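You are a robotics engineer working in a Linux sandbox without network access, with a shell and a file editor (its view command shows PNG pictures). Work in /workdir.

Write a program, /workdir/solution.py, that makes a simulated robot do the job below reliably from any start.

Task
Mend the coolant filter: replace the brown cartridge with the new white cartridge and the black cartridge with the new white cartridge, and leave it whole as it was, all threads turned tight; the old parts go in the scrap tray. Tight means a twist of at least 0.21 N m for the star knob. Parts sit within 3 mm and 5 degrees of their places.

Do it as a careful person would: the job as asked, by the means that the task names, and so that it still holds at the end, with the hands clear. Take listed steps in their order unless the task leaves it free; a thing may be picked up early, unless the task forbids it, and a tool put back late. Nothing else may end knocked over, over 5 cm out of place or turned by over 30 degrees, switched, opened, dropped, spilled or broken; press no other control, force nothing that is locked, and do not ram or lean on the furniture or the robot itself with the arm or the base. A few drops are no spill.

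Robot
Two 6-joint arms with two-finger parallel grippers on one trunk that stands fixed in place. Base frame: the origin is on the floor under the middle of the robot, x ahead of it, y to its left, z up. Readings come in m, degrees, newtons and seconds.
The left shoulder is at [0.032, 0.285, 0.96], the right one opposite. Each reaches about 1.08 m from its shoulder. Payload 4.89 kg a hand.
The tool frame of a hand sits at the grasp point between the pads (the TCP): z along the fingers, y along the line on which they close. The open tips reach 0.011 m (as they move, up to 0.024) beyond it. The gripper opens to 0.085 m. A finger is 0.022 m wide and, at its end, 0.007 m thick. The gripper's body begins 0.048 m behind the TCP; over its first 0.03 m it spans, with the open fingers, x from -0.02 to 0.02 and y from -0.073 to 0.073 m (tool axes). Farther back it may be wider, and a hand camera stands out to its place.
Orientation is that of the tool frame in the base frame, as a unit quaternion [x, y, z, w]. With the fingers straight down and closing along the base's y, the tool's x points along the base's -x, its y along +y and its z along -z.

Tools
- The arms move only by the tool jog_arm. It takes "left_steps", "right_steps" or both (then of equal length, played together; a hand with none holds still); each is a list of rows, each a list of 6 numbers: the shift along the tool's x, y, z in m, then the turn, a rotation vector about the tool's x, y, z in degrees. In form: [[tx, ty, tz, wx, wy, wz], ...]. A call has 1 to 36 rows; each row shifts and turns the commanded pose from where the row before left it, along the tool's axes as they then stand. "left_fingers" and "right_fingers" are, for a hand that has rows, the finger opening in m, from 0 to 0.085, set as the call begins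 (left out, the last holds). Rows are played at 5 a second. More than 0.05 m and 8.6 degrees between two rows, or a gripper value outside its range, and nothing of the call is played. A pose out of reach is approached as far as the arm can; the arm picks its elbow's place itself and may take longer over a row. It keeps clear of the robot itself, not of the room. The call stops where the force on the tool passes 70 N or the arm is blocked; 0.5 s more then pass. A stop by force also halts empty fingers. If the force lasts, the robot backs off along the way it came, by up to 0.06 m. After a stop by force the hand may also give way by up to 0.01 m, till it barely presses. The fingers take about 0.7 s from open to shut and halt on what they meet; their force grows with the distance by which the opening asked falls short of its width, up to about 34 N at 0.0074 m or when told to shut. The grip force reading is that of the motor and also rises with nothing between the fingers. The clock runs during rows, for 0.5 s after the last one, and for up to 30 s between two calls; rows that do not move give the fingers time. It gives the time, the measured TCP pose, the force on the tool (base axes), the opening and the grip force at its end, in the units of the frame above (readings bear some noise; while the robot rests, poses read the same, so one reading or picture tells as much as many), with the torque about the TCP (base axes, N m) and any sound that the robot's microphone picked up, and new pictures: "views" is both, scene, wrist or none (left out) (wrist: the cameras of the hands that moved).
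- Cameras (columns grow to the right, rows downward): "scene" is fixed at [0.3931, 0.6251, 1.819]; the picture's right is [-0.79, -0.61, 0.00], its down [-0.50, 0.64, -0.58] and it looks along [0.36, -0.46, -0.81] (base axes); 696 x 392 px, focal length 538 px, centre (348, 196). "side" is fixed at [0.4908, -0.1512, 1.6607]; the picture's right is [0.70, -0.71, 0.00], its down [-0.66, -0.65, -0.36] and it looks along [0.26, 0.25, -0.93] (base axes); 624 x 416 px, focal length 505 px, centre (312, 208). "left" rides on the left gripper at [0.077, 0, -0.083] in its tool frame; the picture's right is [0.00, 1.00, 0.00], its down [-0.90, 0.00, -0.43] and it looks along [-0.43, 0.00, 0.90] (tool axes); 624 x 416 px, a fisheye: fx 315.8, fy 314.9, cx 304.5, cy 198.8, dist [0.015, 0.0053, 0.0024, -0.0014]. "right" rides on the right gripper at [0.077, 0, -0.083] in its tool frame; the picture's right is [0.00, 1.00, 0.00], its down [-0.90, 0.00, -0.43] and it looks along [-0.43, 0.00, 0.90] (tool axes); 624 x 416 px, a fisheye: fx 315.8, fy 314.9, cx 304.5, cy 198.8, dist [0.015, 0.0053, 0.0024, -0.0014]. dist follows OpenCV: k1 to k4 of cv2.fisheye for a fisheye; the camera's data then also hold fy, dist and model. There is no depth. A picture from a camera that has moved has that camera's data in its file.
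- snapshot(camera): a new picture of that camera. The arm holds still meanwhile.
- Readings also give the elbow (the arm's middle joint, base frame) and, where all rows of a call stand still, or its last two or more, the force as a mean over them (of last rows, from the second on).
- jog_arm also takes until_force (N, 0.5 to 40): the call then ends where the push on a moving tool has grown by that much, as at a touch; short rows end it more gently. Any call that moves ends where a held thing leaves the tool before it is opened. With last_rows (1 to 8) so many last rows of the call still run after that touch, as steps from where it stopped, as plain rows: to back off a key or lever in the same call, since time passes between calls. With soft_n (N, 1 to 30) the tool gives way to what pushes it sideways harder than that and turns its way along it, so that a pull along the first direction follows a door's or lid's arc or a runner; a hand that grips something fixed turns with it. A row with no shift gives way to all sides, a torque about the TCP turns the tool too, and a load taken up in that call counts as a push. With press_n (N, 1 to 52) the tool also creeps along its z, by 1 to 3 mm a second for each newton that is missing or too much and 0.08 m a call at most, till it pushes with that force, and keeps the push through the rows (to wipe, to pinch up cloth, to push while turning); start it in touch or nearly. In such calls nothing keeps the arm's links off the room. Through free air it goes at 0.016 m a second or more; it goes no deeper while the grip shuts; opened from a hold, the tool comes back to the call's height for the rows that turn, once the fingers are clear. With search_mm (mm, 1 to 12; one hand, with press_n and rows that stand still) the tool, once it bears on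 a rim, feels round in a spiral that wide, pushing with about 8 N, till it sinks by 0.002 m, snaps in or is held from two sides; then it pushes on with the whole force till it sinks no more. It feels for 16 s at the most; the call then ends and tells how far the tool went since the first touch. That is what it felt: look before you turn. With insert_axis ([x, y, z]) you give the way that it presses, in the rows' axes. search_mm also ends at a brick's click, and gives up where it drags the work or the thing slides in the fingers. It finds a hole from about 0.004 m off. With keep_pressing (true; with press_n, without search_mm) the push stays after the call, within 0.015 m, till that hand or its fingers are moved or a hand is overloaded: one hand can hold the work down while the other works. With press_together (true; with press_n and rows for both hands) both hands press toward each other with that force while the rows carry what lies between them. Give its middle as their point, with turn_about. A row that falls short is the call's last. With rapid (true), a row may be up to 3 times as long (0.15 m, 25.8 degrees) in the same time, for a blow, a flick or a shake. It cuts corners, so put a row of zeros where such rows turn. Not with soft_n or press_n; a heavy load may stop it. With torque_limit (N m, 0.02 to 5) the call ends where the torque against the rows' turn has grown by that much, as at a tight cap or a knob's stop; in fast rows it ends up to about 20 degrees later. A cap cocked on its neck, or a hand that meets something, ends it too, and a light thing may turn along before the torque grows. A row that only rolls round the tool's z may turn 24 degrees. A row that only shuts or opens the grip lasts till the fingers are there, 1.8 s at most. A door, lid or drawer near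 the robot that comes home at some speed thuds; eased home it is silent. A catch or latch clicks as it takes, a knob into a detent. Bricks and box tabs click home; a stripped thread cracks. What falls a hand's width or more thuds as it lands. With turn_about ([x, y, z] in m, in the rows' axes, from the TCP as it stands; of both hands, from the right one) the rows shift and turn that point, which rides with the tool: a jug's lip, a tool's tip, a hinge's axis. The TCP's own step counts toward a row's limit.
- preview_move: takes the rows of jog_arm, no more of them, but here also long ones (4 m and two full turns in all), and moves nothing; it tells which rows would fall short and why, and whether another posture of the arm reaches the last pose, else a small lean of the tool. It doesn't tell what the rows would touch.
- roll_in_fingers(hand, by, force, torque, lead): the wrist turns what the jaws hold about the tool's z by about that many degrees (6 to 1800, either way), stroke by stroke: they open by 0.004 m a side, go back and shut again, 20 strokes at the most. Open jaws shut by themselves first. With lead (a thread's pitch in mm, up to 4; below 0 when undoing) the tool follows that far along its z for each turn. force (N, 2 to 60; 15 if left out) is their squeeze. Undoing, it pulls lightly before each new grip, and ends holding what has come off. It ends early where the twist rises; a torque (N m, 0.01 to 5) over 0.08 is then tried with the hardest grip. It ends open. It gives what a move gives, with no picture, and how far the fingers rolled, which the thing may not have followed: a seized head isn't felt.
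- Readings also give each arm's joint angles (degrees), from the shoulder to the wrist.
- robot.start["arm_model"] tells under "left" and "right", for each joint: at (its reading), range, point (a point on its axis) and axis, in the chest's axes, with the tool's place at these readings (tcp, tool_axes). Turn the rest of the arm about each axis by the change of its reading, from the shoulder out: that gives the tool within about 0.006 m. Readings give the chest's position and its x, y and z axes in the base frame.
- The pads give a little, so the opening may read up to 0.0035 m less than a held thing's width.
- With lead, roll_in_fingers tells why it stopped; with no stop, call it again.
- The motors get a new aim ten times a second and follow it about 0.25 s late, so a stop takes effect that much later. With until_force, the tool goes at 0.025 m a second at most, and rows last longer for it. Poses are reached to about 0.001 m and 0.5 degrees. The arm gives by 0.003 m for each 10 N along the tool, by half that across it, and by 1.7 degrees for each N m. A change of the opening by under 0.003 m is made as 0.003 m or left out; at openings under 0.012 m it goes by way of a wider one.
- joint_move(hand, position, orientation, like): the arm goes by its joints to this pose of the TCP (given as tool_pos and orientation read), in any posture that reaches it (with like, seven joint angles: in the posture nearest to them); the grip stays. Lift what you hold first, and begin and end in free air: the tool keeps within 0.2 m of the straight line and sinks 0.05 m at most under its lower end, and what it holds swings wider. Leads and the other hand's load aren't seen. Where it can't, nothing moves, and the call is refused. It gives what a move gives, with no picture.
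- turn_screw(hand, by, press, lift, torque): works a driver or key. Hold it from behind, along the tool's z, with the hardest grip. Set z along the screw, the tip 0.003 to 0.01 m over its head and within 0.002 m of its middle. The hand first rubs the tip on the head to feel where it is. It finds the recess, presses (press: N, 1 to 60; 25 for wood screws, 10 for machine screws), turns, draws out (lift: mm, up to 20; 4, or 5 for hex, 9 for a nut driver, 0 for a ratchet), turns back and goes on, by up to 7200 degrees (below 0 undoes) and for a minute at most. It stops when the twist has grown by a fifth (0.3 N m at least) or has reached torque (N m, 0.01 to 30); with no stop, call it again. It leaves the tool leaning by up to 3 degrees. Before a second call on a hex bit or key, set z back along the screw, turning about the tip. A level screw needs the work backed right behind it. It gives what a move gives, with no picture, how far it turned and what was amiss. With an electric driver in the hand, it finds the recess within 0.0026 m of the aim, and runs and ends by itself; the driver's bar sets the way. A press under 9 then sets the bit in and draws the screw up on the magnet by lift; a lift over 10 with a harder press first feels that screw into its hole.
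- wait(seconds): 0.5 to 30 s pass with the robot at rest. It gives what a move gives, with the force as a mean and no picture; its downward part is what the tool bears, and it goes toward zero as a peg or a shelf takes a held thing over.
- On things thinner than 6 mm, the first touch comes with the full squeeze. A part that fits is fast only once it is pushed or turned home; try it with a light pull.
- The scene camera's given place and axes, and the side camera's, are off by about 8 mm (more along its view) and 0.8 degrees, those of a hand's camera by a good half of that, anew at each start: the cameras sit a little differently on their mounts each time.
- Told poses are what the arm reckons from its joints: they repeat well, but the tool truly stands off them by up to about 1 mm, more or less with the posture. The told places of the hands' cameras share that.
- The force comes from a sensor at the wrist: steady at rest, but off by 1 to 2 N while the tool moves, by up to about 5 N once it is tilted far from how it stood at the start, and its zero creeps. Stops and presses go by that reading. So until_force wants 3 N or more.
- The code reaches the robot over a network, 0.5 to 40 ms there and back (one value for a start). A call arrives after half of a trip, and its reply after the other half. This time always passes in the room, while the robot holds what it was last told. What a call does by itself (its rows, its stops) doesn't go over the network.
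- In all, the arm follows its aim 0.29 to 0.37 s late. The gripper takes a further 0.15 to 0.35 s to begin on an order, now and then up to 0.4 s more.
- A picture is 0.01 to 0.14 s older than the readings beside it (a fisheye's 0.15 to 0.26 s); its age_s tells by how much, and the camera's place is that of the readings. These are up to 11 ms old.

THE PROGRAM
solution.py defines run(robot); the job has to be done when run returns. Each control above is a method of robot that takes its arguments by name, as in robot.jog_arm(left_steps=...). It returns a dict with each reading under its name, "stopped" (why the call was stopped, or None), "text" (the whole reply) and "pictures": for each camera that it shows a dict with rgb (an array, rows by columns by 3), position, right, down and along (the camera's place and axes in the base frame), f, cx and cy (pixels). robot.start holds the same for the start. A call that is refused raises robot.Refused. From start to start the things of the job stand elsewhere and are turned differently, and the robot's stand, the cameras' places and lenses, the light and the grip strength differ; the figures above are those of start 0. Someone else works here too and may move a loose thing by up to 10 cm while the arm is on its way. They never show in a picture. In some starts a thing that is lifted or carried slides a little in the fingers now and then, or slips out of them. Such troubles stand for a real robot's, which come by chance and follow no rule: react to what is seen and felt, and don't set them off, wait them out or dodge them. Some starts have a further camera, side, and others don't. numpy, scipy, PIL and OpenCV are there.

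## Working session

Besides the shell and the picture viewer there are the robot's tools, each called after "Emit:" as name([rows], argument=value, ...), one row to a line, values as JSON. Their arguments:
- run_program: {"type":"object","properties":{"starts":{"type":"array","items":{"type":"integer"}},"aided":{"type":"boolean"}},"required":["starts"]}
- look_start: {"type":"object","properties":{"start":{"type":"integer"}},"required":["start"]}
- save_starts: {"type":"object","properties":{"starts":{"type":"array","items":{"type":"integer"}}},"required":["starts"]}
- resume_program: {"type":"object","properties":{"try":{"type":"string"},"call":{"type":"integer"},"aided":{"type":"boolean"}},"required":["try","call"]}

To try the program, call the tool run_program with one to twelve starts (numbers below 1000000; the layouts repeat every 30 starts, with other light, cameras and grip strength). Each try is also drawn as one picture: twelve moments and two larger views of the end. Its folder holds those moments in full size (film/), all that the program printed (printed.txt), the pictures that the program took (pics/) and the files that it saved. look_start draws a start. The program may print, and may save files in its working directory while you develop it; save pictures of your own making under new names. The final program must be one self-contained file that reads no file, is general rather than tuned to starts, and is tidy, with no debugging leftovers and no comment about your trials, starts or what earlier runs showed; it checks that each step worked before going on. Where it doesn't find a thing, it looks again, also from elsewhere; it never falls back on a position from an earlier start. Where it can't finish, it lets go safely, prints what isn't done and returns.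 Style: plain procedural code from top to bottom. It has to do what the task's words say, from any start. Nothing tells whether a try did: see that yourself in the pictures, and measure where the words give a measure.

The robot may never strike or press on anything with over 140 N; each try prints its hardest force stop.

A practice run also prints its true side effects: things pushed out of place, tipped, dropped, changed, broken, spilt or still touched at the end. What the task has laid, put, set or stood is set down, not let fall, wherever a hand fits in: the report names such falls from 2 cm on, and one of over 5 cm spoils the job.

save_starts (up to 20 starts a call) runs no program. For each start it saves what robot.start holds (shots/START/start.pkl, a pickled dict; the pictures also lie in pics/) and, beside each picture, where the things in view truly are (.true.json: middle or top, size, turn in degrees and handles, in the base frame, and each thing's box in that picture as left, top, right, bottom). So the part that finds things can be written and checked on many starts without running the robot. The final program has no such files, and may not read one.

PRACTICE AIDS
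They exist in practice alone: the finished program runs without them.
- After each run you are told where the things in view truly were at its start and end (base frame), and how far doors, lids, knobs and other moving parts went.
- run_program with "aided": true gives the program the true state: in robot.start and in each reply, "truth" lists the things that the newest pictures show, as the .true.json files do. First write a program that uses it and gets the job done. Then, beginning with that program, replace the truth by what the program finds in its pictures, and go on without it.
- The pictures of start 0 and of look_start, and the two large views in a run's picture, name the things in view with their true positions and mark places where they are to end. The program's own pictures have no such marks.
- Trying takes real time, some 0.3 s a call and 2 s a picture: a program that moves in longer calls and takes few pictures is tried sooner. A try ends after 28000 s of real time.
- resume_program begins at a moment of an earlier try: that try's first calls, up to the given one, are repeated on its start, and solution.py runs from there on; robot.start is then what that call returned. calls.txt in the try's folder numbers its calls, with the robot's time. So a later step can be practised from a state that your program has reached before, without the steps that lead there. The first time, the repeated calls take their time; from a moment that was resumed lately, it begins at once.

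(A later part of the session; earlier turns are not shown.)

```bash
cd /workdir && cat src/g_look.py src/h_handle.py
```

```text
# ---------------------------------------------------------------- going about and looking

SURVEY = [(0.78, 0.18), (0.78, -0.18), (0.62, 0.1), (0.62, -0.15), (0.88, 0.28), (0.88, -0.28), (0.72, 0.42), (0.9, 0.05)]
RESTING = (0.003, 0.003, 0.001, 0, 0, 6)
ANYHOW = (0.003, 0.003, 0.004, 8, 8, 8)
SURE, LIKELY = 0.42, 0.3
out_at_work = set()


@lru_cache(None)
def hand_points(opening, closed):
    """Points on the lower faces of the hand, in the tool frame, as it shuts from one opening to another."""
    inner, tip = opening / 2, fingertip(closed)
    levels = [(0.011, inner, inner + 0.007, tip), (0.011, inner, inner + 0.014, tip - 0.02),
              (0.018, inner, inner + 0.028, tip - 0.04), (0.02, 0.0, 0.073, -0.048), (0.04, 0.0, 0.06, -0.078),
              (0.05, 0.0, 0.05, -0.16)]
    points = [(x, side * y, z) for half, near, far, z in levels for side in (-1, 1)
              for x in np.linspace(-half, half, 4) for y in np.linspace(near, far, 2 + int((far - near) / 0.02))]
    return np.array(points + [(x, y, -0.07) for x in (0.055, 0.08, 0.105) for y in (-0.025, 0, 0.025)])


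def travel(hand, goal, load=None, **options):
    """Go to a pose, rising only as far as the hand and its load need to pass over the things on the way."""
    for other in out_at_work - {hand}:
        withdraw(other)
    out_at_work.add(hand)
    start, opening = tool(hand), max(round(reading(hand, 'gripper_width'), 3), options.get('fingers', 0))
    points = hand_points(min(opening, 0.085), 0.0)
    if load:
        points = np.r_[points, apply(np.linalg.inv(start) @ where[load], hull_of(SHAPES[load]))]
    path = np.array(line(hand, start, goal, 40))
    level = np.max(path[:, 2, 3] + sunk(height_map(others(load), 0.008), path, points)) + 0.014
    corners_of_way = [lifted(pose, level - pose[2, 3]) for pose in (start, goal) if pose[2, 3] < level - 0.002]
    return move(hand, [within_reach(hand, pose) for pose in (*corners_of_way, goal)], 0.025 if load else 0.042, **options)


def withdraw(hand):
    """Lift a hand and take it out of the other's way."""
    now = tool(hand)
    aside = pointing(hand, (0.55, 0.36 if hand == 'left' else -0.36, 1.03), -UP, 0)
    move(hand, [within_reach(hand, lifted(now, max(0.0, 0.94 - now[2, 3]))), aside], 0.042)
    out_at_work.discard(hand)


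def nearer_hand(place):
    return 'left' if place[1] > 0 else 'right'


def look(hand):
    """A view from where the hand stands."""
    play(hand, [STILL], views='wrist')
    view = make_view(hand, link['reply']['pictures'][hand], tool(hand), reading(hand, 'gripper_width'))
    note_bare_table(view)
    return view


def look_at(hand, place, height, roll=0.0, load=None):
    """A view with the TCP over a place, at a height above the floor."""
    options = {} if load else {'fingers': 0.085}
    travel(hand, within_reach(hand, pointing(hand, (*place[:2], height), -UP, roll)), load, **options)
    return look(hand)


def as_it_stands(name):
    """The shape to fit for a thing, and the things that may hide it."""
    if name == 'housing' and ('lid' not in where or sits_at('lid', LID_SEAT)):
        return CLOSED_HOUSING, others(name, 'lid')
    if name == 'stand' and WHITES[0] not in where:
        return FULL_STAND, others(name)
    return SHAPES[name], others(name)


def best_fit(name, poses, views, freedom):
    """The best fit of a thing from the given poses that is not its twin, with its quality."""
    shape, blockers = as_it_stands(name)
    twins = [pose for other, pose in blockers if other == SHAPES[name]]
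    middle = frame(middle_of(shape))
    for rating, pose in search(shape, poses, views, freedom, blockers):
        if all(gap(pose @ middle, twin @ middle) > 0.02 for twin in twins):
            return rating, pose
    return 0.0, poses[0]


def confirm(name, views):
    """Correct a resting thing's pose from pictures, also if it has been pushed aside. False if it is not seen."""
    (shape, blockers), before = as_it_stands(name), where[name]
    pose = refine(shape, before, views, RESTING, blockers)
    rating = quality(shape, pose, views, blockers)
    if rating < SURE and tilt(before) < 3:
        poses = laid_out(name, stances(name, [0], 10), before[:3, 3], 0.13, 0.004, [])
        poses[:, 2, 3] = before[2, 3]
        rating, pose = max((rating, pose), best_fit(name, poses, views, RESTING), key=lambda fit: fit[0] - 0.5 * gap(fit[1], before))
    if rating > LIKELY:
        relocate(name, pose)
    return rating > LIKELY


def survey(names, load=None, hand=None):
    """Find things that stand on the table, looking from one place after another."""
    missing, views = list(names), []
    for place in SURVEY:
        views.append(look_at(hand or nearer_hand(place), place, 1.03, load=load))
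        for name in list(missing):
            poses = laid_out(name, stances(name, [0], 10), np.array(place), 0.36, 0.008, [])
            rating, pose = best_fit(name, poses, views[-1:], (0.005, 0.005, 0.004, 0, 0, 5))
            if rating > SURE:
                relocate(name, lifted(pose, TABLE - pose[2, 3]))
                missing.remove(name)
        if not missing:
            return views
    raise Trouble(f'the {" and the ".join(missing)} cannot be found')


def calibrate(hand):
    """Fit a camera's mount to the housing as seen with the wrist at three rolls."""
    for _ in range(3):
        mount[hand] = np.eye(4)
        views = [look_at(hand, where['housing'][:3, 3] + offset, height, roll)
                 for offset, height, roll in ((-0.05, 1.0, -110), (0.0, 0.93, 0), (0.0, 0.93, 110))]
        shape, blockers = as_it_stands('housing')
        pose = refine(shape, where['housing'], views, (0.02, 0.02, 0, 0, 0, 10), blockers, (20, 16, 12, 8, 5, 3, 2, 2), True)
        if min(quality(shape, pose, [view], blockers) for view in views) > LIKELY:
            relocate('housing', pose)
            return views
        survey(['housing'])
    raise Trouble(f'the {hand} camera does not show the housing clearly')


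def inspect(name, guess):
    """Look closely from two sides at a part that may lie anyhow. True if it is there."""
    where[name] = guess
    middle = apply(guess, middle_of(SHAPES[name]))
    top = height_map(others(), 0.08)[cells(middle)]
    views = [look_at(nearer_hand(middle), middle, top + 0.05, roll) for roll in (-55, 55)]
    poses = np.array([nudged(guess, change) for change in np.random.default_rng(0).normal(size=(3000, 6)) * ANYHOW])
    rating, pose = best_fit(name, poses, views, ANYHOW)
    if rating > SURE:
        where[name] = pose
    else:
        del where[name]
    return rating > SURE


def find(name):
    """Search for a part that is not where it was believed to be: near there first, then all over the table."""
    last = where.pop(name)[:3, 3]
    for place in [last, *sorted(SURVEY, key=lambda place: np.linalg.norm(place - last[:2]))]:
        hand = nearer_hand(place)
        views = [look_at(hand, place, 0.98, roll) for roll in (-90, 0, 90)]
        confirm('housing', views)
        seats = [where['housing'] @ seat for seat in (LID_SEAT, *BORES, *KNOB_SEATS)] + [where['stand'] @ s for s in SOCKETS]
        for tilts, spacing in ((0, 72, 90, 180), 0.005), ((10, 25, 40, 55, 110, 135, 160), 0.007):
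            poses = np.r_[laid_out(name, stances(name, tilts, 20), np.array(place), 0.17, spacing, others()), seats]
            rating, pose = best_fit(name, poses, views, ANYHOW)
            if rating > LIKELY and inspect(name, pose):
                return
    raise Trouble(f'the {name} cannot be found')


# ---------------------------------------------------------------- picking and placing

# A way to hold a part: the height on its axis, its width there, how far the tips go past that point, the opening
# to come with, the turns of the hand about the part's axis and its leans away from that axis (degrees).
Grip = namedtuple('Grip', 'height width depth opening turns leans')
Hold = namedtuple('Hold', 'hand grip pose')
SLIGHT = (0, 2, -2, 5, -5, 10, -10, 15, -15)
ALL_ROUND = (*SLIGHT, *range(20, 341, 10))
STEM = Grip(0.073, 0.016, 0.007, 0.04, range(0, 360, 15), (*SLIGHT, 20, -20, 25, -25, 30, -30))
BODY = Grip(0.042, 0.042, 0.014, 0.062, range(0, 360, 15), range(50, 311, 10))
FLATS = Grip(0.025, 0.0277, 0.009, 0.046, range(0, 360, 60), ALL_ROUND)
LOBES = Grip(0.025, 0.031, 0.009, 0.05, range(30, 360, 60), range(50, 311, 10))
PLATE = Grip(0.005, 0.058, 0.0035, 0.078, (0, 180), SLIGHT)
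GRIPS = {KNOB: (FLATS, LOBES), LID: (PLATE,), WHITE: (STEM, BODY), BROWN: (STEM, BODY), BLACK: (STEM, BODY)}
DRAW_OUT = {KNOB: 0.0, LID: 0.01, WHITE: 0.07, BROWN: 0.07, BLACK: 0.07}


def grasps(name, grip):
    """The tool poses of a grip in the part's frame; a leaning hand grips less deep, so that its tips stay clear."""
    found = []
    for turn in grip.turns:
        for lean in grip.leans:
            pose = frame(grip.height * UP, turn * UP) @ frame(turn=(0, 180 + lean, 0))
            depth = grip.depth - 0.011 * np.sin(np.radians(tilt(where[name] @ pose)))
            found.append(pose @ frame((depth - fingertip(grip.width)) * UP))
    return np.array(found)


def strain(name, hand, grip, poses, heights, most_lean):
    """How awkward tool poses are for an arm; infinite where they are out of reach or the hand has no room."""
    stretch, roll, normal = posture(hand, lifted(poses, DRAW_OUT[SHAPES[name]]))
    lean = 180 - tilt(poses)
    sideways = np.abs(np.sum(normal * poses[:, :3, 2], 1))
    fine = (stretch < FULL_STRETCH) & (np.abs(roll) < FULL_ROLL) & (lean < most_lean) & (sideways < 0.75)
    crowding = np.full(len(poses), np.inf)
    crowding[fine] = np.maximum(sunk(heights, poses[fine], hand_points(grip.opening, grip.width)), 0)
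    cost = lean / 6 + (roll / 100) ** 2 + 3 * stretch + 30 * np.maximum(stretch - 0.79, 0) + 500 * crowding
    return np.where(crowding < 0.003, cost, np.inf)


def plan(name, goals, costs, grips, most_lean, hold=None):
    """The easiest hold and goal for a part, or None. With a hold given, only the goal is chosen."""
    heights, best, choice = height_map(others(name), 0.003), np.inf, None
    for hand, grip in [hold[:2]] if hold else [(hand, grip) for hand in HANDS for grip in grips]:
        poses = hold.pose[None] if hold else grasps(name, grip)
        taking = np.zeros(1) if hold else strain(name, hand, grip, where[name] @ poses, heights, 50)
        for k in np.argsort(taking)[:60]:
            if taking[k] + np.min(costs, initial=np.inf) >= best:
                break
            ends, start = goals @ poses[k], where[name] @ poses[k]
            turning = np.abs(posture(hand, ends)[1] - posture(hand, start)[1]) / 100
            total = taking[k] + costs + turning + strain(name, hand, grip, ends, heights, most_lean)
            if total.min() < best:
                best, choice = total.min(), (Hold(hand, grip, poses[k]), goals[np.argmin(total)])
    return choice


def holding(hold):
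    return abs(reading(hold.hand, 'gripper_width') - hold.grip.width) < 0.005


def lower(hand, depth, force):
    """Go down by a depth, the last stretch slowly, but stop at a touch. Returns how far it fell short."""
    end = tool(hand)[2, 3] - depth
    down = -UP @ tool(hand)[:3, :3]
    fast = int(max(depth - 0.01, 0) / 0.005)
    steps = [0.005] * fast + [(depth - 0.005 * fast) / 7] * 7
    play(hand, [[*(step * down).tolist(), 0.0, 0.0, 0.0] for step in steps], until_force=force)
    return tool(hand)[2, 3] - end


def line_up(hand, goal, point):
    """Bring the tool to a pose, and one of its points to within a fraction of a millimetre of where that has it."""
    stopped = move(hand, [goal], 0.02)
    for _ in range(4):
        miss = (apply(goal, point) - apply(tool(hand), point)) * [1, 1, 0]
        if stopped or np.linalg.norm(miss) < 0.0004:
            break
        stopped = shift(hand, miss)


def let_go(hold):
    set_fingers(hold.hand, hold.grip.opening)
    move(hold.hand, [within_reach(hold.hand, lifted(tool(hold.hand), 0.035))], 0.02)


def see_again(name, hand):
    """Look at a part from where the hand is, and search for it if it is gone. True if it has stayed in its place."""
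    before, view = where[name], look(hand)
    if rides_on(name, 'housing'):
        confirm('housing', [view])
    if not confirm(name, [view]):
        find(name)
        return False
    return gap(where[name], before) < 0.008 and np.abs(where[name] - before)[:3, :3].max() < 0.2


def take(name, hold):
    """Close a hand on a part. True if it holds it."""
    hand = hold.hand
    travel(hand, lifted(where[name] @ hold.pose, 0.045), fingers=hold.grip.opening)
    if not see_again(name, hand):
        return False
    goal = within_reach(hand, where[name] @ hold.pose)
    line_up(hand, within_reach(hand, lifted(goal, 0.025)), np.zeros(3))
    if not move(hand, [goal], 0.005, until_force=6):
        set_fingers(hand, 0.0)
        if holding(hold):
            return True
    let_go(hold)
    find(name)
    return False


def grip_as_seen(name, hold, view):
    """The hold, corrected for how the picture shows the part in the fingers."""
    shape, now = SHAPES[name], tool(hold.hand)
    believed, freedom = now @ np.linalg.inv(hold.pose), (0.001, 0.001, 0.002, 1.0, 1.0, 1.0)
    fits = [refine(shape, lifted(believed, -slide), [view], freedom) for slide in (0, 0.005, 0.01, 0.015)]
    ratings = [quality(shape, pose, [view]) - 4 * gap(pose, believed) for pose in fits]
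    where[name] = fits[np.argmax(ratings)] if max(ratings) > 0.2 else believed
    return hold._replace(pose=np.linalg.inv(where[name]) @ now)


def carry(name, hold, base, goals_on, most_lean, height):
    """Carry a part to a height over its goal, and aim afresh from there. Returns the hold and the goal, or None."""
    for _ in range(4):
        where[name] = tool(hold.hand) @ np.linalg.inv(hold.pose)
        choice = plan(name, *goals_on(), None, most_lean, hold)
        if not choice:
            return None
        goal = choice[1]
        travel(hold.hand, lifted(goal @ hold.pose, height), name)
        where[name] = tool(hold.hand) @ np.linalg.inv(hold.pose)
        if not holding(hold):
            return None
        view = look(hold.hand)
        hold = grip_as_seen(name, hold, view)
        if not base:
            return hold, goal
        before, carried = where[base], where[name]
        if not confirm(base, [view]):
            survey([base], name, hold.hand)
        where[name] = carried
        if np.abs(where[base] - before)[:3].max() < 0.05 and gap(where[base], before) < 0.008:
            return hold, where[base] @ np.linalg.inv(before) @ goal
    return None


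def set_down(name, hold, goal):
    """Lower a part till it bears on something, and let go."""
    line_up(hold.hand, within_reach(hold.hand, lifted(goal @ hold.pose, 0.012)), np.zeros(3))
    short = lower(hold.hand, 0.022, 4)
    held = holding(hold)
    let_go(hold)
    where[name] = goal
    if not held or abs(short - 0.01) > 0.005:
        find(name)


def upright_turns(name):
    """The part standing upright, turned to all sides."""
    return np.array([frame(turn=angle * UP) for angle in range(0, 360, 15)])


def put_on_table(name, hold=None):
    """Stand a part on a free place of the table, or at least get it nearer to upright there."""
    for angle in (0, 80):
        turns = upright_turns(name) if angle == 0 else tipped_turns(name, angle)
        if plan(name, *free_places(name, turns), GRIPS[SHAPES[name]], 75, hold):
            break
    else:
        raise Trouble(f'there is no way to take the {name} to a free place')
    if not hold:
        hold = plan(name, *free_places(name, turns), GRIPS[SHAPES[name]], 75)[0]
        if not take(name, hold):
            return
    places = free_places(name, turns)
    aim = carry(name, hold, None, lambda: places, 75, 0.02)
    if aim:
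        set_down(name, *aim)
    else:
        recover(name, hold)


def tipped_turns(name, angle):
    """The part, tipped from how it is toward upright till it has the given tilt, and turned to all sides."""
    spin = Rotation.from_matrix(where[name][:3, :3]).as_euler('ZYZ', degrees=True)[2]
    return upright_turns(name) @ frame(turn=(0, angle, 0)) @ frame(turn=spin * UP)


def recover(name, hold):
    """After a carry that did not arrive: set the part down if it is still held, else search for it."""
    if holding(hold):
        return put_on_table(name, hold)
    print(f'The {name} has slipped out of the fingers.')
    set_fingers(hold.hand, hold.grip.opening)
    find(name)


def fetch(name, base, goals_on, most_lean, height):
    """Take a part and carry it over a goal. Returns the hold and the goal, or None if it takes another go."""
    choice = plan(name, *goals_on(), GRIPS[SHAPES[name]][:1], most_lean)
    if not choice:
        return put_on_table(name)
    if not take(name, choice[0]):
        return None
    return carry(name, choice[0], base, goals_on, most_lean, height) or recover(name, choice[0])
```

```bash
cd /workdir && cat src/i_job.py dev/log.py dev/lib.py; ls runs | tail -20
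```

```text
# ---------------------------------------------------------------- the steps of the job

TRIES = 8
STROKE, TIGHT = 300, 0.36
RISE = PITCH * STROKE / 360


def seat_goals(seat, turns):
    """A function that gives the poses of a part on a seat of the housing, wherever that then stands."""
    return lambda: (np.array([where['housing'] @ seat @ frame(turn=angle * UP) for angle in turns]), np.zeros(len(turns)))


def stands_on_table(name):
    return tilt(where[name]) < 5 and where[name][2, 3] < TABLE + 0.004


def park(name):
    for _ in range(TRIES):
        if stands_on_table(name):
            return
        put_on_table(name)
    raise Trouble(f'the {name} does not stand on the table')


def wrist_roll(hand):
    return posture(hand, tool(hand))[1]


def pull(hand):
    """How hard the tool is being held down (N)."""
    rest()
    return -reading(hand, 'mean force')[2]


def is_threaded(hand, free):
    """Whether a light pull shows that the held knob is fast on its stud; free is the reading without a load."""
    shift(hand, 0.0035 * UP)
    fast = pull(hand) > free + 2.5
    shift(hand, -0.0035 * UP)
    return fast


def grip_seated_knob(name, roll):
    """Grip a knob on its stud from straight above, with the wrist near a roll. Returns the hold and the idle pull."""
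    for _ in range(TRIES):
        hand = nearer_hand(where[name][:3, 3])
        poses = grasps(name, FLATS._replace(leans=(0,)))
        hold = Hold(hand, FLATS, poses[np.argmin(np.abs(posture(hand, where[name] @ poses)[1] - roll))])
        if take(name, hold):
            return hold
    raise Trouble(f'the {name} cannot be gripped')


def unscrew(name):
    """Turn a knob off its stud and stand it on the table."""
    hold = grip_seated_knob(name, -120)
    hand = hold.hand
    free = pull(hand)
    for _ in range(16):
        twist(hand, STROKE / 2 - wrist_roll(hand), RISE, pause=4, fingers=0.0)
        if not holding(hold):
            raise Trouble(f'the {name} has left the fingers while it was turned')
        if not is_threaded(hand, free):
            if not shift(hand, 0.012 * UP, 0.002, until_force=6) or not holding(hold):
                where[name] = tool(hand) @ np.linalg.inv(hold.pose)
                put_on_table(name, hold) if holding(hold) else recover(name, hold)
                return
            lower(hand, 0.004, 4)
        twist(hand, -STROKE, pause=3, fingers=FLATS.opening)
        free = pull(hand)
    raise Trouble(f'the {name} does not come off')


def name_old_cartridges():
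    """Tell by their colour which bore holds the brown cartridge and which the black one."""
    for roll in (0, 60, -60):
        views = [look_at(nearer_hand(where['housing'][:3, 3]), where['housing'][:3, 3], 0.93, roll)]
        if not confirm('housing', views):
            survey(['housing'])
            continue
        brown, black = ([quality(shape, where['housing'] @ bore, views, others()) for bore in BORES] for shape in (BROWN, BLACK))
        first = int(np.argmax(brown))
        if min(brown[first], black[1 - first]) > 0.15:
            where['brown cartridge'], where['black cartridge'] = (where['housing'] @ BORES[k] for k in (first, 1 - first))
            return BORES[first], BORES[1 - first]
    raise Trouble('the old cartridges are not seen in the housing')


def tray_goals(name):
    """Upright places in the tray, cheaper with room to the walls and to the other old cartridge."""
    spots = [frame((x, y, TRAY_FLOOR)) for x in (-0.045, 0, 0.045) for y in (-0.02, 0, 0.02)]
    goals = np.array([where['tray'] @ spot @ turn for spot in spots for turn in upright_turns(name)])
    crowded = sunk(height_map(others(name), 0.012), goals, hull_of(SHAPES[name])) > 0.002
    central = np.linalg.norm((goals - where['tray'])[:, :2, 3], axis=1) < 0.03
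    return goals[~crowded], (10 * np.linalg.norm((goals - where[name])[:, :2, 3], axis=1) + central)[~crowded]


def scrap(name):
    """Stand an old cartridge in the tray."""
    for _ in range(TRIES):
        aim = fetch(name, 'tray', lambda: tray_goals(name), 35, 0.045)
        if aim:
            set_down(name, *aim)
            if see_again(name, aim[0].hand) and rides_on(name, 'tray'):
                return
    raise Trouble(f'the {name} is not in the tray')


def is_seated(name, seat, hand):
    """Look whether a part has come to sit on its seat, and where it is if not."""
    for roll in (None, 0):
        view = look(hand) if roll is None else look_at(hand, where[name][:3, 3], 0.93, roll)
        shape, blockers = SHAPES[name], others(name)
        confirm('housing', [view])
        where[name] = refine(shape, where[name], [view], (0.001, 0.001, 0.003, 1, 1, 2), blockers)
        if quality(shape, where[name], [view], blockers) > LIKELY and sits_at(name, seat):
            return True
    find(name)
    return sits_at(name, seat)


def insert(name, hold, goal, depth):
    """Lower a part by a depth into or onto its seat, feeling round for the way in if it catches. True if it is home."""
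    hand, foot = hold.hand, np.linalg.inv(hold.pose)[:3, 3]
    line_up(hand, within_reach(hand, lifted(goal @ hold.pose, depth + 0.006)), foot)
    home = (goal @ hold.pose)[2, 3]
    for _ in range(3):
        lower(hand, tool(hand)[2, 3] - home + 0.004, 4)
        if tool(hand)[2, 3] < home + 0.003 or not holding(hold):
            break
        play(hand, [STILL] * 3, press_n=6, search_mm=3, insert_axis=(-UP @ tool(hand)[:3, :3]).tolist())
    return tool(hand)[2, 3] < home + 0.003


def fit(name, seat, turns, depth, most_lean):
    """Put a cartridge into its bore or the lid onto its studs."""
    for _ in range(TRIES):
        aim = fetch(name, 'housing', seat_goals(seat, turns), most_lean, depth + 0.015)
        if aim:
            hold, goal = aim
            insert(name, hold, goal, depth)
            let_go(hold)
            where[name] = goal
            if is_seated(name, seat, hold.hand):
                return
    raise Trouble(f'the {name} is not in its place')


def tighten(hand):
    """Turn a seated knob on in small steps till the wrist feels it tight. Returns the twist."""
    if wrist_roll(hand) < -100:
        twist(hand, 120, pause=4, fingers=FLATS.opening)
        set_fingers(hand, 0.0)
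    felt = 0.0
    while felt < TIGHT and wrist_roll(hand) > -FULL_ROLL:
        twist(hand, -np.clip((TIGHT - felt) / 0.03, 2, 8))
        felt = reading(hand, 'ft_torque')[2]
    return felt


def screw_on(name, seat):
    """Set a knob on its stud, run it down and tighten it."""
    for _ in range(TRIES):
        aim = fetch(name, 'housing', seat_goals(seat, range(0, 360, 15)), 3, STUD_HEIGHT + 0.015)
        if not aim:
            continue
        hold, goal = aim
        hand, free = hold.hand, pull(hold.hand)
        insert(name, hold, lifted(goal, 0.007), STUD_HEIGHT - 0.007)
        twist(hand, STROKE / 2 - wrist_roll(hand))
        twist(hand, -STROKE, press_n=3)
        twist(hand, STROKE, pause=3, fingers=FLATS.opening)
        for _ in range(14):
            if twist(hand, -STROKE, -RISE, pause=4, fingers=0.0, torque_limit=0.12):
                break
            twist(hand, STROKE, pause=3, fingers=FLATS.opening)
        felt = tighten(hand)
        where[name] = goal @ frame(turn=(heading(tool(hand) @ np.linalg.inv(hold.pose)) - heading(goal)) * UP)
        let_go(hold)
        if is_seated(name, seat, hand) and felt >= TIGHT:
            return
    raise Trouble(f'the {name} is not tight on its stud')


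def take_stock():
    """Find the housing, the tray and the stand, and what is on them."""
    survey(['housing', 'tray', 'stand'])
    where['lid'] = where['housing'] @ LID_SEAT
    where.update({name: where['housing'] @ seat for name, seat in zip(KNOBS, KNOB_SEATS)})
    where.update({name: where['stand'] @ socket for name, socket in zip(WHITES, SOCKETS)})
    for hand, name in ('right', 'tray'), ('left', 'stand'):
        confirm(name, calibrate(hand))


def run(robot):
    link.update(robot=robot, reply=robot.start)
    take_stock()
    for knob in KNOBS:
        unscrew(knob)
        park(knob)
    park('lid')
    for old, new, bore in zip(('brown cartridge', 'black cartridge'), WHITES, name_old_cartridges()):
        scrap(old)
        fit(new, bore, range(0, 360, 15), 0.064, 35)
    fit('lid', LID_SEAT, (0, 180), 0.024, 20)
    for knob, seat in zip(KNOBS, KNOB_SEATS):
        screw_on(knob, seat)
    for hand in HANDS:
        withdraw(hand)


# ---- DEV instrumentation
import pickle as _pk, time as _time, functools as _ft, traceback as _tb
_D = {'n': 0, 'depth': 0, 'calls': 0}
def _t(): return f"{link['reply'].get('t', 0):6.1f} c{_D['calls']} " + '.' * _D['depth']
def _ps(p): return f"[{p[0,3]:.4f} {p[1,3]:.4f} {p[2,3]:.4f} y{heading(p):.1f} t{tilt(p):.1f}]"
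def _s(a):
    if isinstance(a, np.ndarray): return _ps(a) if a.shape == (4, 4) else (str(a.round(4)) if a.size < 7 else f'<{len(a)}>')
    if isinstance(a, Hold): return f'{a.hand[0]}:{a.grip.width}:{_ps(a.pose)}'
    if isinstance(a, dict): return f"v{a.get('id')}"
    if isinstance(a, (list, tuple)): return '(' + ','.join(_s(x) for x in a[:3]) + ')' if not (len(a) and isinstance(a[0], (Solid, Grip))) else 'shape'
    if isinstance(a, float): return f'{a:.4f}'
    return '' if callable(a) else str(a)
def _truth(name):
    key = {'first knob': 'knob', 'second knob': 'knob', WHITES[0]: 'white', WHITES[1]: 'white'}.get(name, name)
    ts = [t for t in _D.get('truth', []) if key in t['name'] and 'centre' in t]
    if not ts or name not in where: return ''
    m = apply(where[name], UP * {KNOB: 0.0155, LID: 0.013, HOUSING: 0.053, TRAY: 0.019, STAND: 0.009}.get(SHAPES[name], 0.041))
    t = min(ts, key=lambda t: np.linalg.norm(m - t['centre']))
    return f" ERR {((m - t['centre']) * 1000).round(1)} Ty{t['yaw']} Tt{t['tilt']}"
def _wrap(n, enter=False):
    f = globals()[n]
    def g(*a, **k):
        if enter: print(_t(), '>', n, *map(_s, a), flush=True); _D['depth'] += 1
        _D['q'] = []; t0 = _time.process_time()
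        try: r = f(*a, **k)
        finally:
            if enter: _D['depth'] -= 1
        nm = a[0] if a and isinstance(a[0], str) and a[0] in SHAPES else None
        if not enter or r is not None and n != 'survey': print(_t(), '<' if enter else '', n, *([] if enter else [_s(x) for x in a[:2]]), '=', _s(r), (_ps(where[nm]) + _truth(nm)) if nm in where and n not in ('plan','best_fit') else '', 'q', *_D['q'][:4], f'cpu{_time.process_time() - t0:.1f}', flush=True)
        return r
    globals()[n] = g
_q = quality
def quality(*a, **k):
    r = _q(*a, **k); _D.setdefault('q', []).append(f'{r:.2f}'); return r
_look = look
def look(hand):
    v = _look(hand); _D['n'] += 1; v['id'] = _D['n']; r = link['reply']; _D['truth'] = r.get('truth', [])
    _pk.dump({**r, 'where': dict(where), 'mount': dict(mount)}, open(f"v{_D['n']:03d}.pkl", 'wb'))
    return v
_play = play
def play(hand, rows, fingers=None, **o):
    w0 = reading(hand, 'gripper_width'); r = _play(hand, rows, fingers, **o); _D['calls'] += (len(rows) + 35) // 36; R = link['reply']
    extra = [l for l in R['text'].split('\n') if not l.startswith(('left', 'right', 'chest', 't:', 'stopped', 'truth', 'pic', 'taken')) and l.strip() and 'views' not in o]
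    if r or extra or (o and 'views' not in o) or _D.get('loud'):
        print(_t(), hand[0], len(rows), {k: v for k, v in o.items() if k != 'insert_axis'}, _ps(tool(hand)), 'F', reading(hand, 'force'), 'Tz', reading(hand, 'ft_torque')[2], 'w', reading(hand, 'gripper_width'), (r or '')[:100], *[e[:200] for e in extra], flush=True)
    return r
_rest = rest
def rest(): _rest(); _D['calls'] += 1
for _n in 'survey calibrate inspect find take carry set_down put_on_table recover unscrew scrap fit screw_on insert is_seated tighten'.split(): _wrap(_n, True)
for _n in 'confirm best_fit plan grip_as_seen pull lower'.split(): _wrap(_n)
_run = run
def run(robot):
    import sys, io
    class Tee(io.TextIOBase):
        def write(s, x): _f.write(x); _f.flush(); return len(x)
    _f = open('log.txt', 'w'); old = sys.stdout; sys.stdout = Tee()
    try: _run(robot)
    except Exception: _tb.print_exc(file=sys.stdout); old.write(_tb.format_exc()[-500:])
    finally: sys.stdout = old
    L = open('log.txt').read().split('\n')
    print(*[l[:150] for l in L if l and not l.lstrip()[:1].isdigit()][-8:], sep='\n')
import pickle,glob,time,sys
for f in sorted(glob.glob('/workdir/src/*.py')): exec(compile(open(f).read(),f,'exec'))
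from PIL import Image
np.set_printoptions(suppress=True,precision=3,linewidth=170)
def load(f):
    d=pickle.load(open(f,'rb')); h=list(d['pictures'])[0]
    T=np.eye(4); T[:3,:3]=Rotation.from_quat(d[h+'_orientation']).as_matrix(); T[:3,3]=d[h+'_tool_pos']
    v=make_view(h,d['pictures'][h],T,d[h+'_gripper_width']); v['truth']=d.get('truth',[]); v['tool']=T; v['name']=f
    return v
def tp(t): return frame([*t['centre'][:2],t['foot_top_z'][0]],[0,0,t['yaw']])
def tr(v,n): return [tp(t) for t in v['truth'] if n in t['name'] and 'centre' in t]
def draw(v,items,sc=3,crop=None,others=()):
    im=np.clip(255*(v['rgb']/255.)**0.75,0,255).astype(np.uint8); im=cv2.resize(im,None,fx=sc,fy=sc,interpolation=cv2.INTER_CUBIC)
    m=cv2.resize(v['clear'],None,fx=sc,fy=sc); e=cv2.Canny((m>0.5).astype(np.uint8)*255,50,100); im[e>0]=(255,255,0)
    allp=[]
    for i,(s,p) in enumerate(items):
        P,N=seen_edges(v,s,p,[o for j,o in enumerate(items) if j!=i and o[0] is not TRAY]+list(others))
        if len(P)==0: continue
        px=project(v,apply(p,P)); o,w=match_edges(v,px,N,2); allp.append(px)
        for q,a,b in zip(px,o,w): cv2.circle(im,tuple(int(round(c*16)) for c in (q+0.5)*sc-0.5),16,(0,255,0) if abs(a)<0.8 and b>0.2 else (255,0,0),-1,cv2.LINE_AA,4)
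    if crop and allp:
        a=np.concatenate(allp); lo=np.maximum(a.min(0)-crop,0); hi=a.max(0)+crop
        im=im[int(lo[1]*sc):int(hi[1]*sc),int(lo[0]*sc):int(hi[0]*sc)]
    return im
def sheet(ims,cols,cell,out='/workdir/v/a.png'):
    W=Image.new('RGB',(cell[0]*cols,cell[1]*((len(ims)+cols-1)//cols)))
    for i,im in enumerate(ims):
        im=Image.fromarray(im); s=min(cell[0]/im.width,cell[1]/im.height); W.paste(im.resize((int(im.width*s),int(im.height*s)),Image.LANCZOS),(i%cols*cell[0],i//cols*cell[1]))
    W.save(out)
009_start0
009_start1
009_start2
009_start3
009_start4
009_start7
010_start0
010_start11
010_start2
010_start28
010_start5
011_start0
012_start25
012_start26
012_start28
012_start3
012_start5
013_start3
014_start0
014_start3
```

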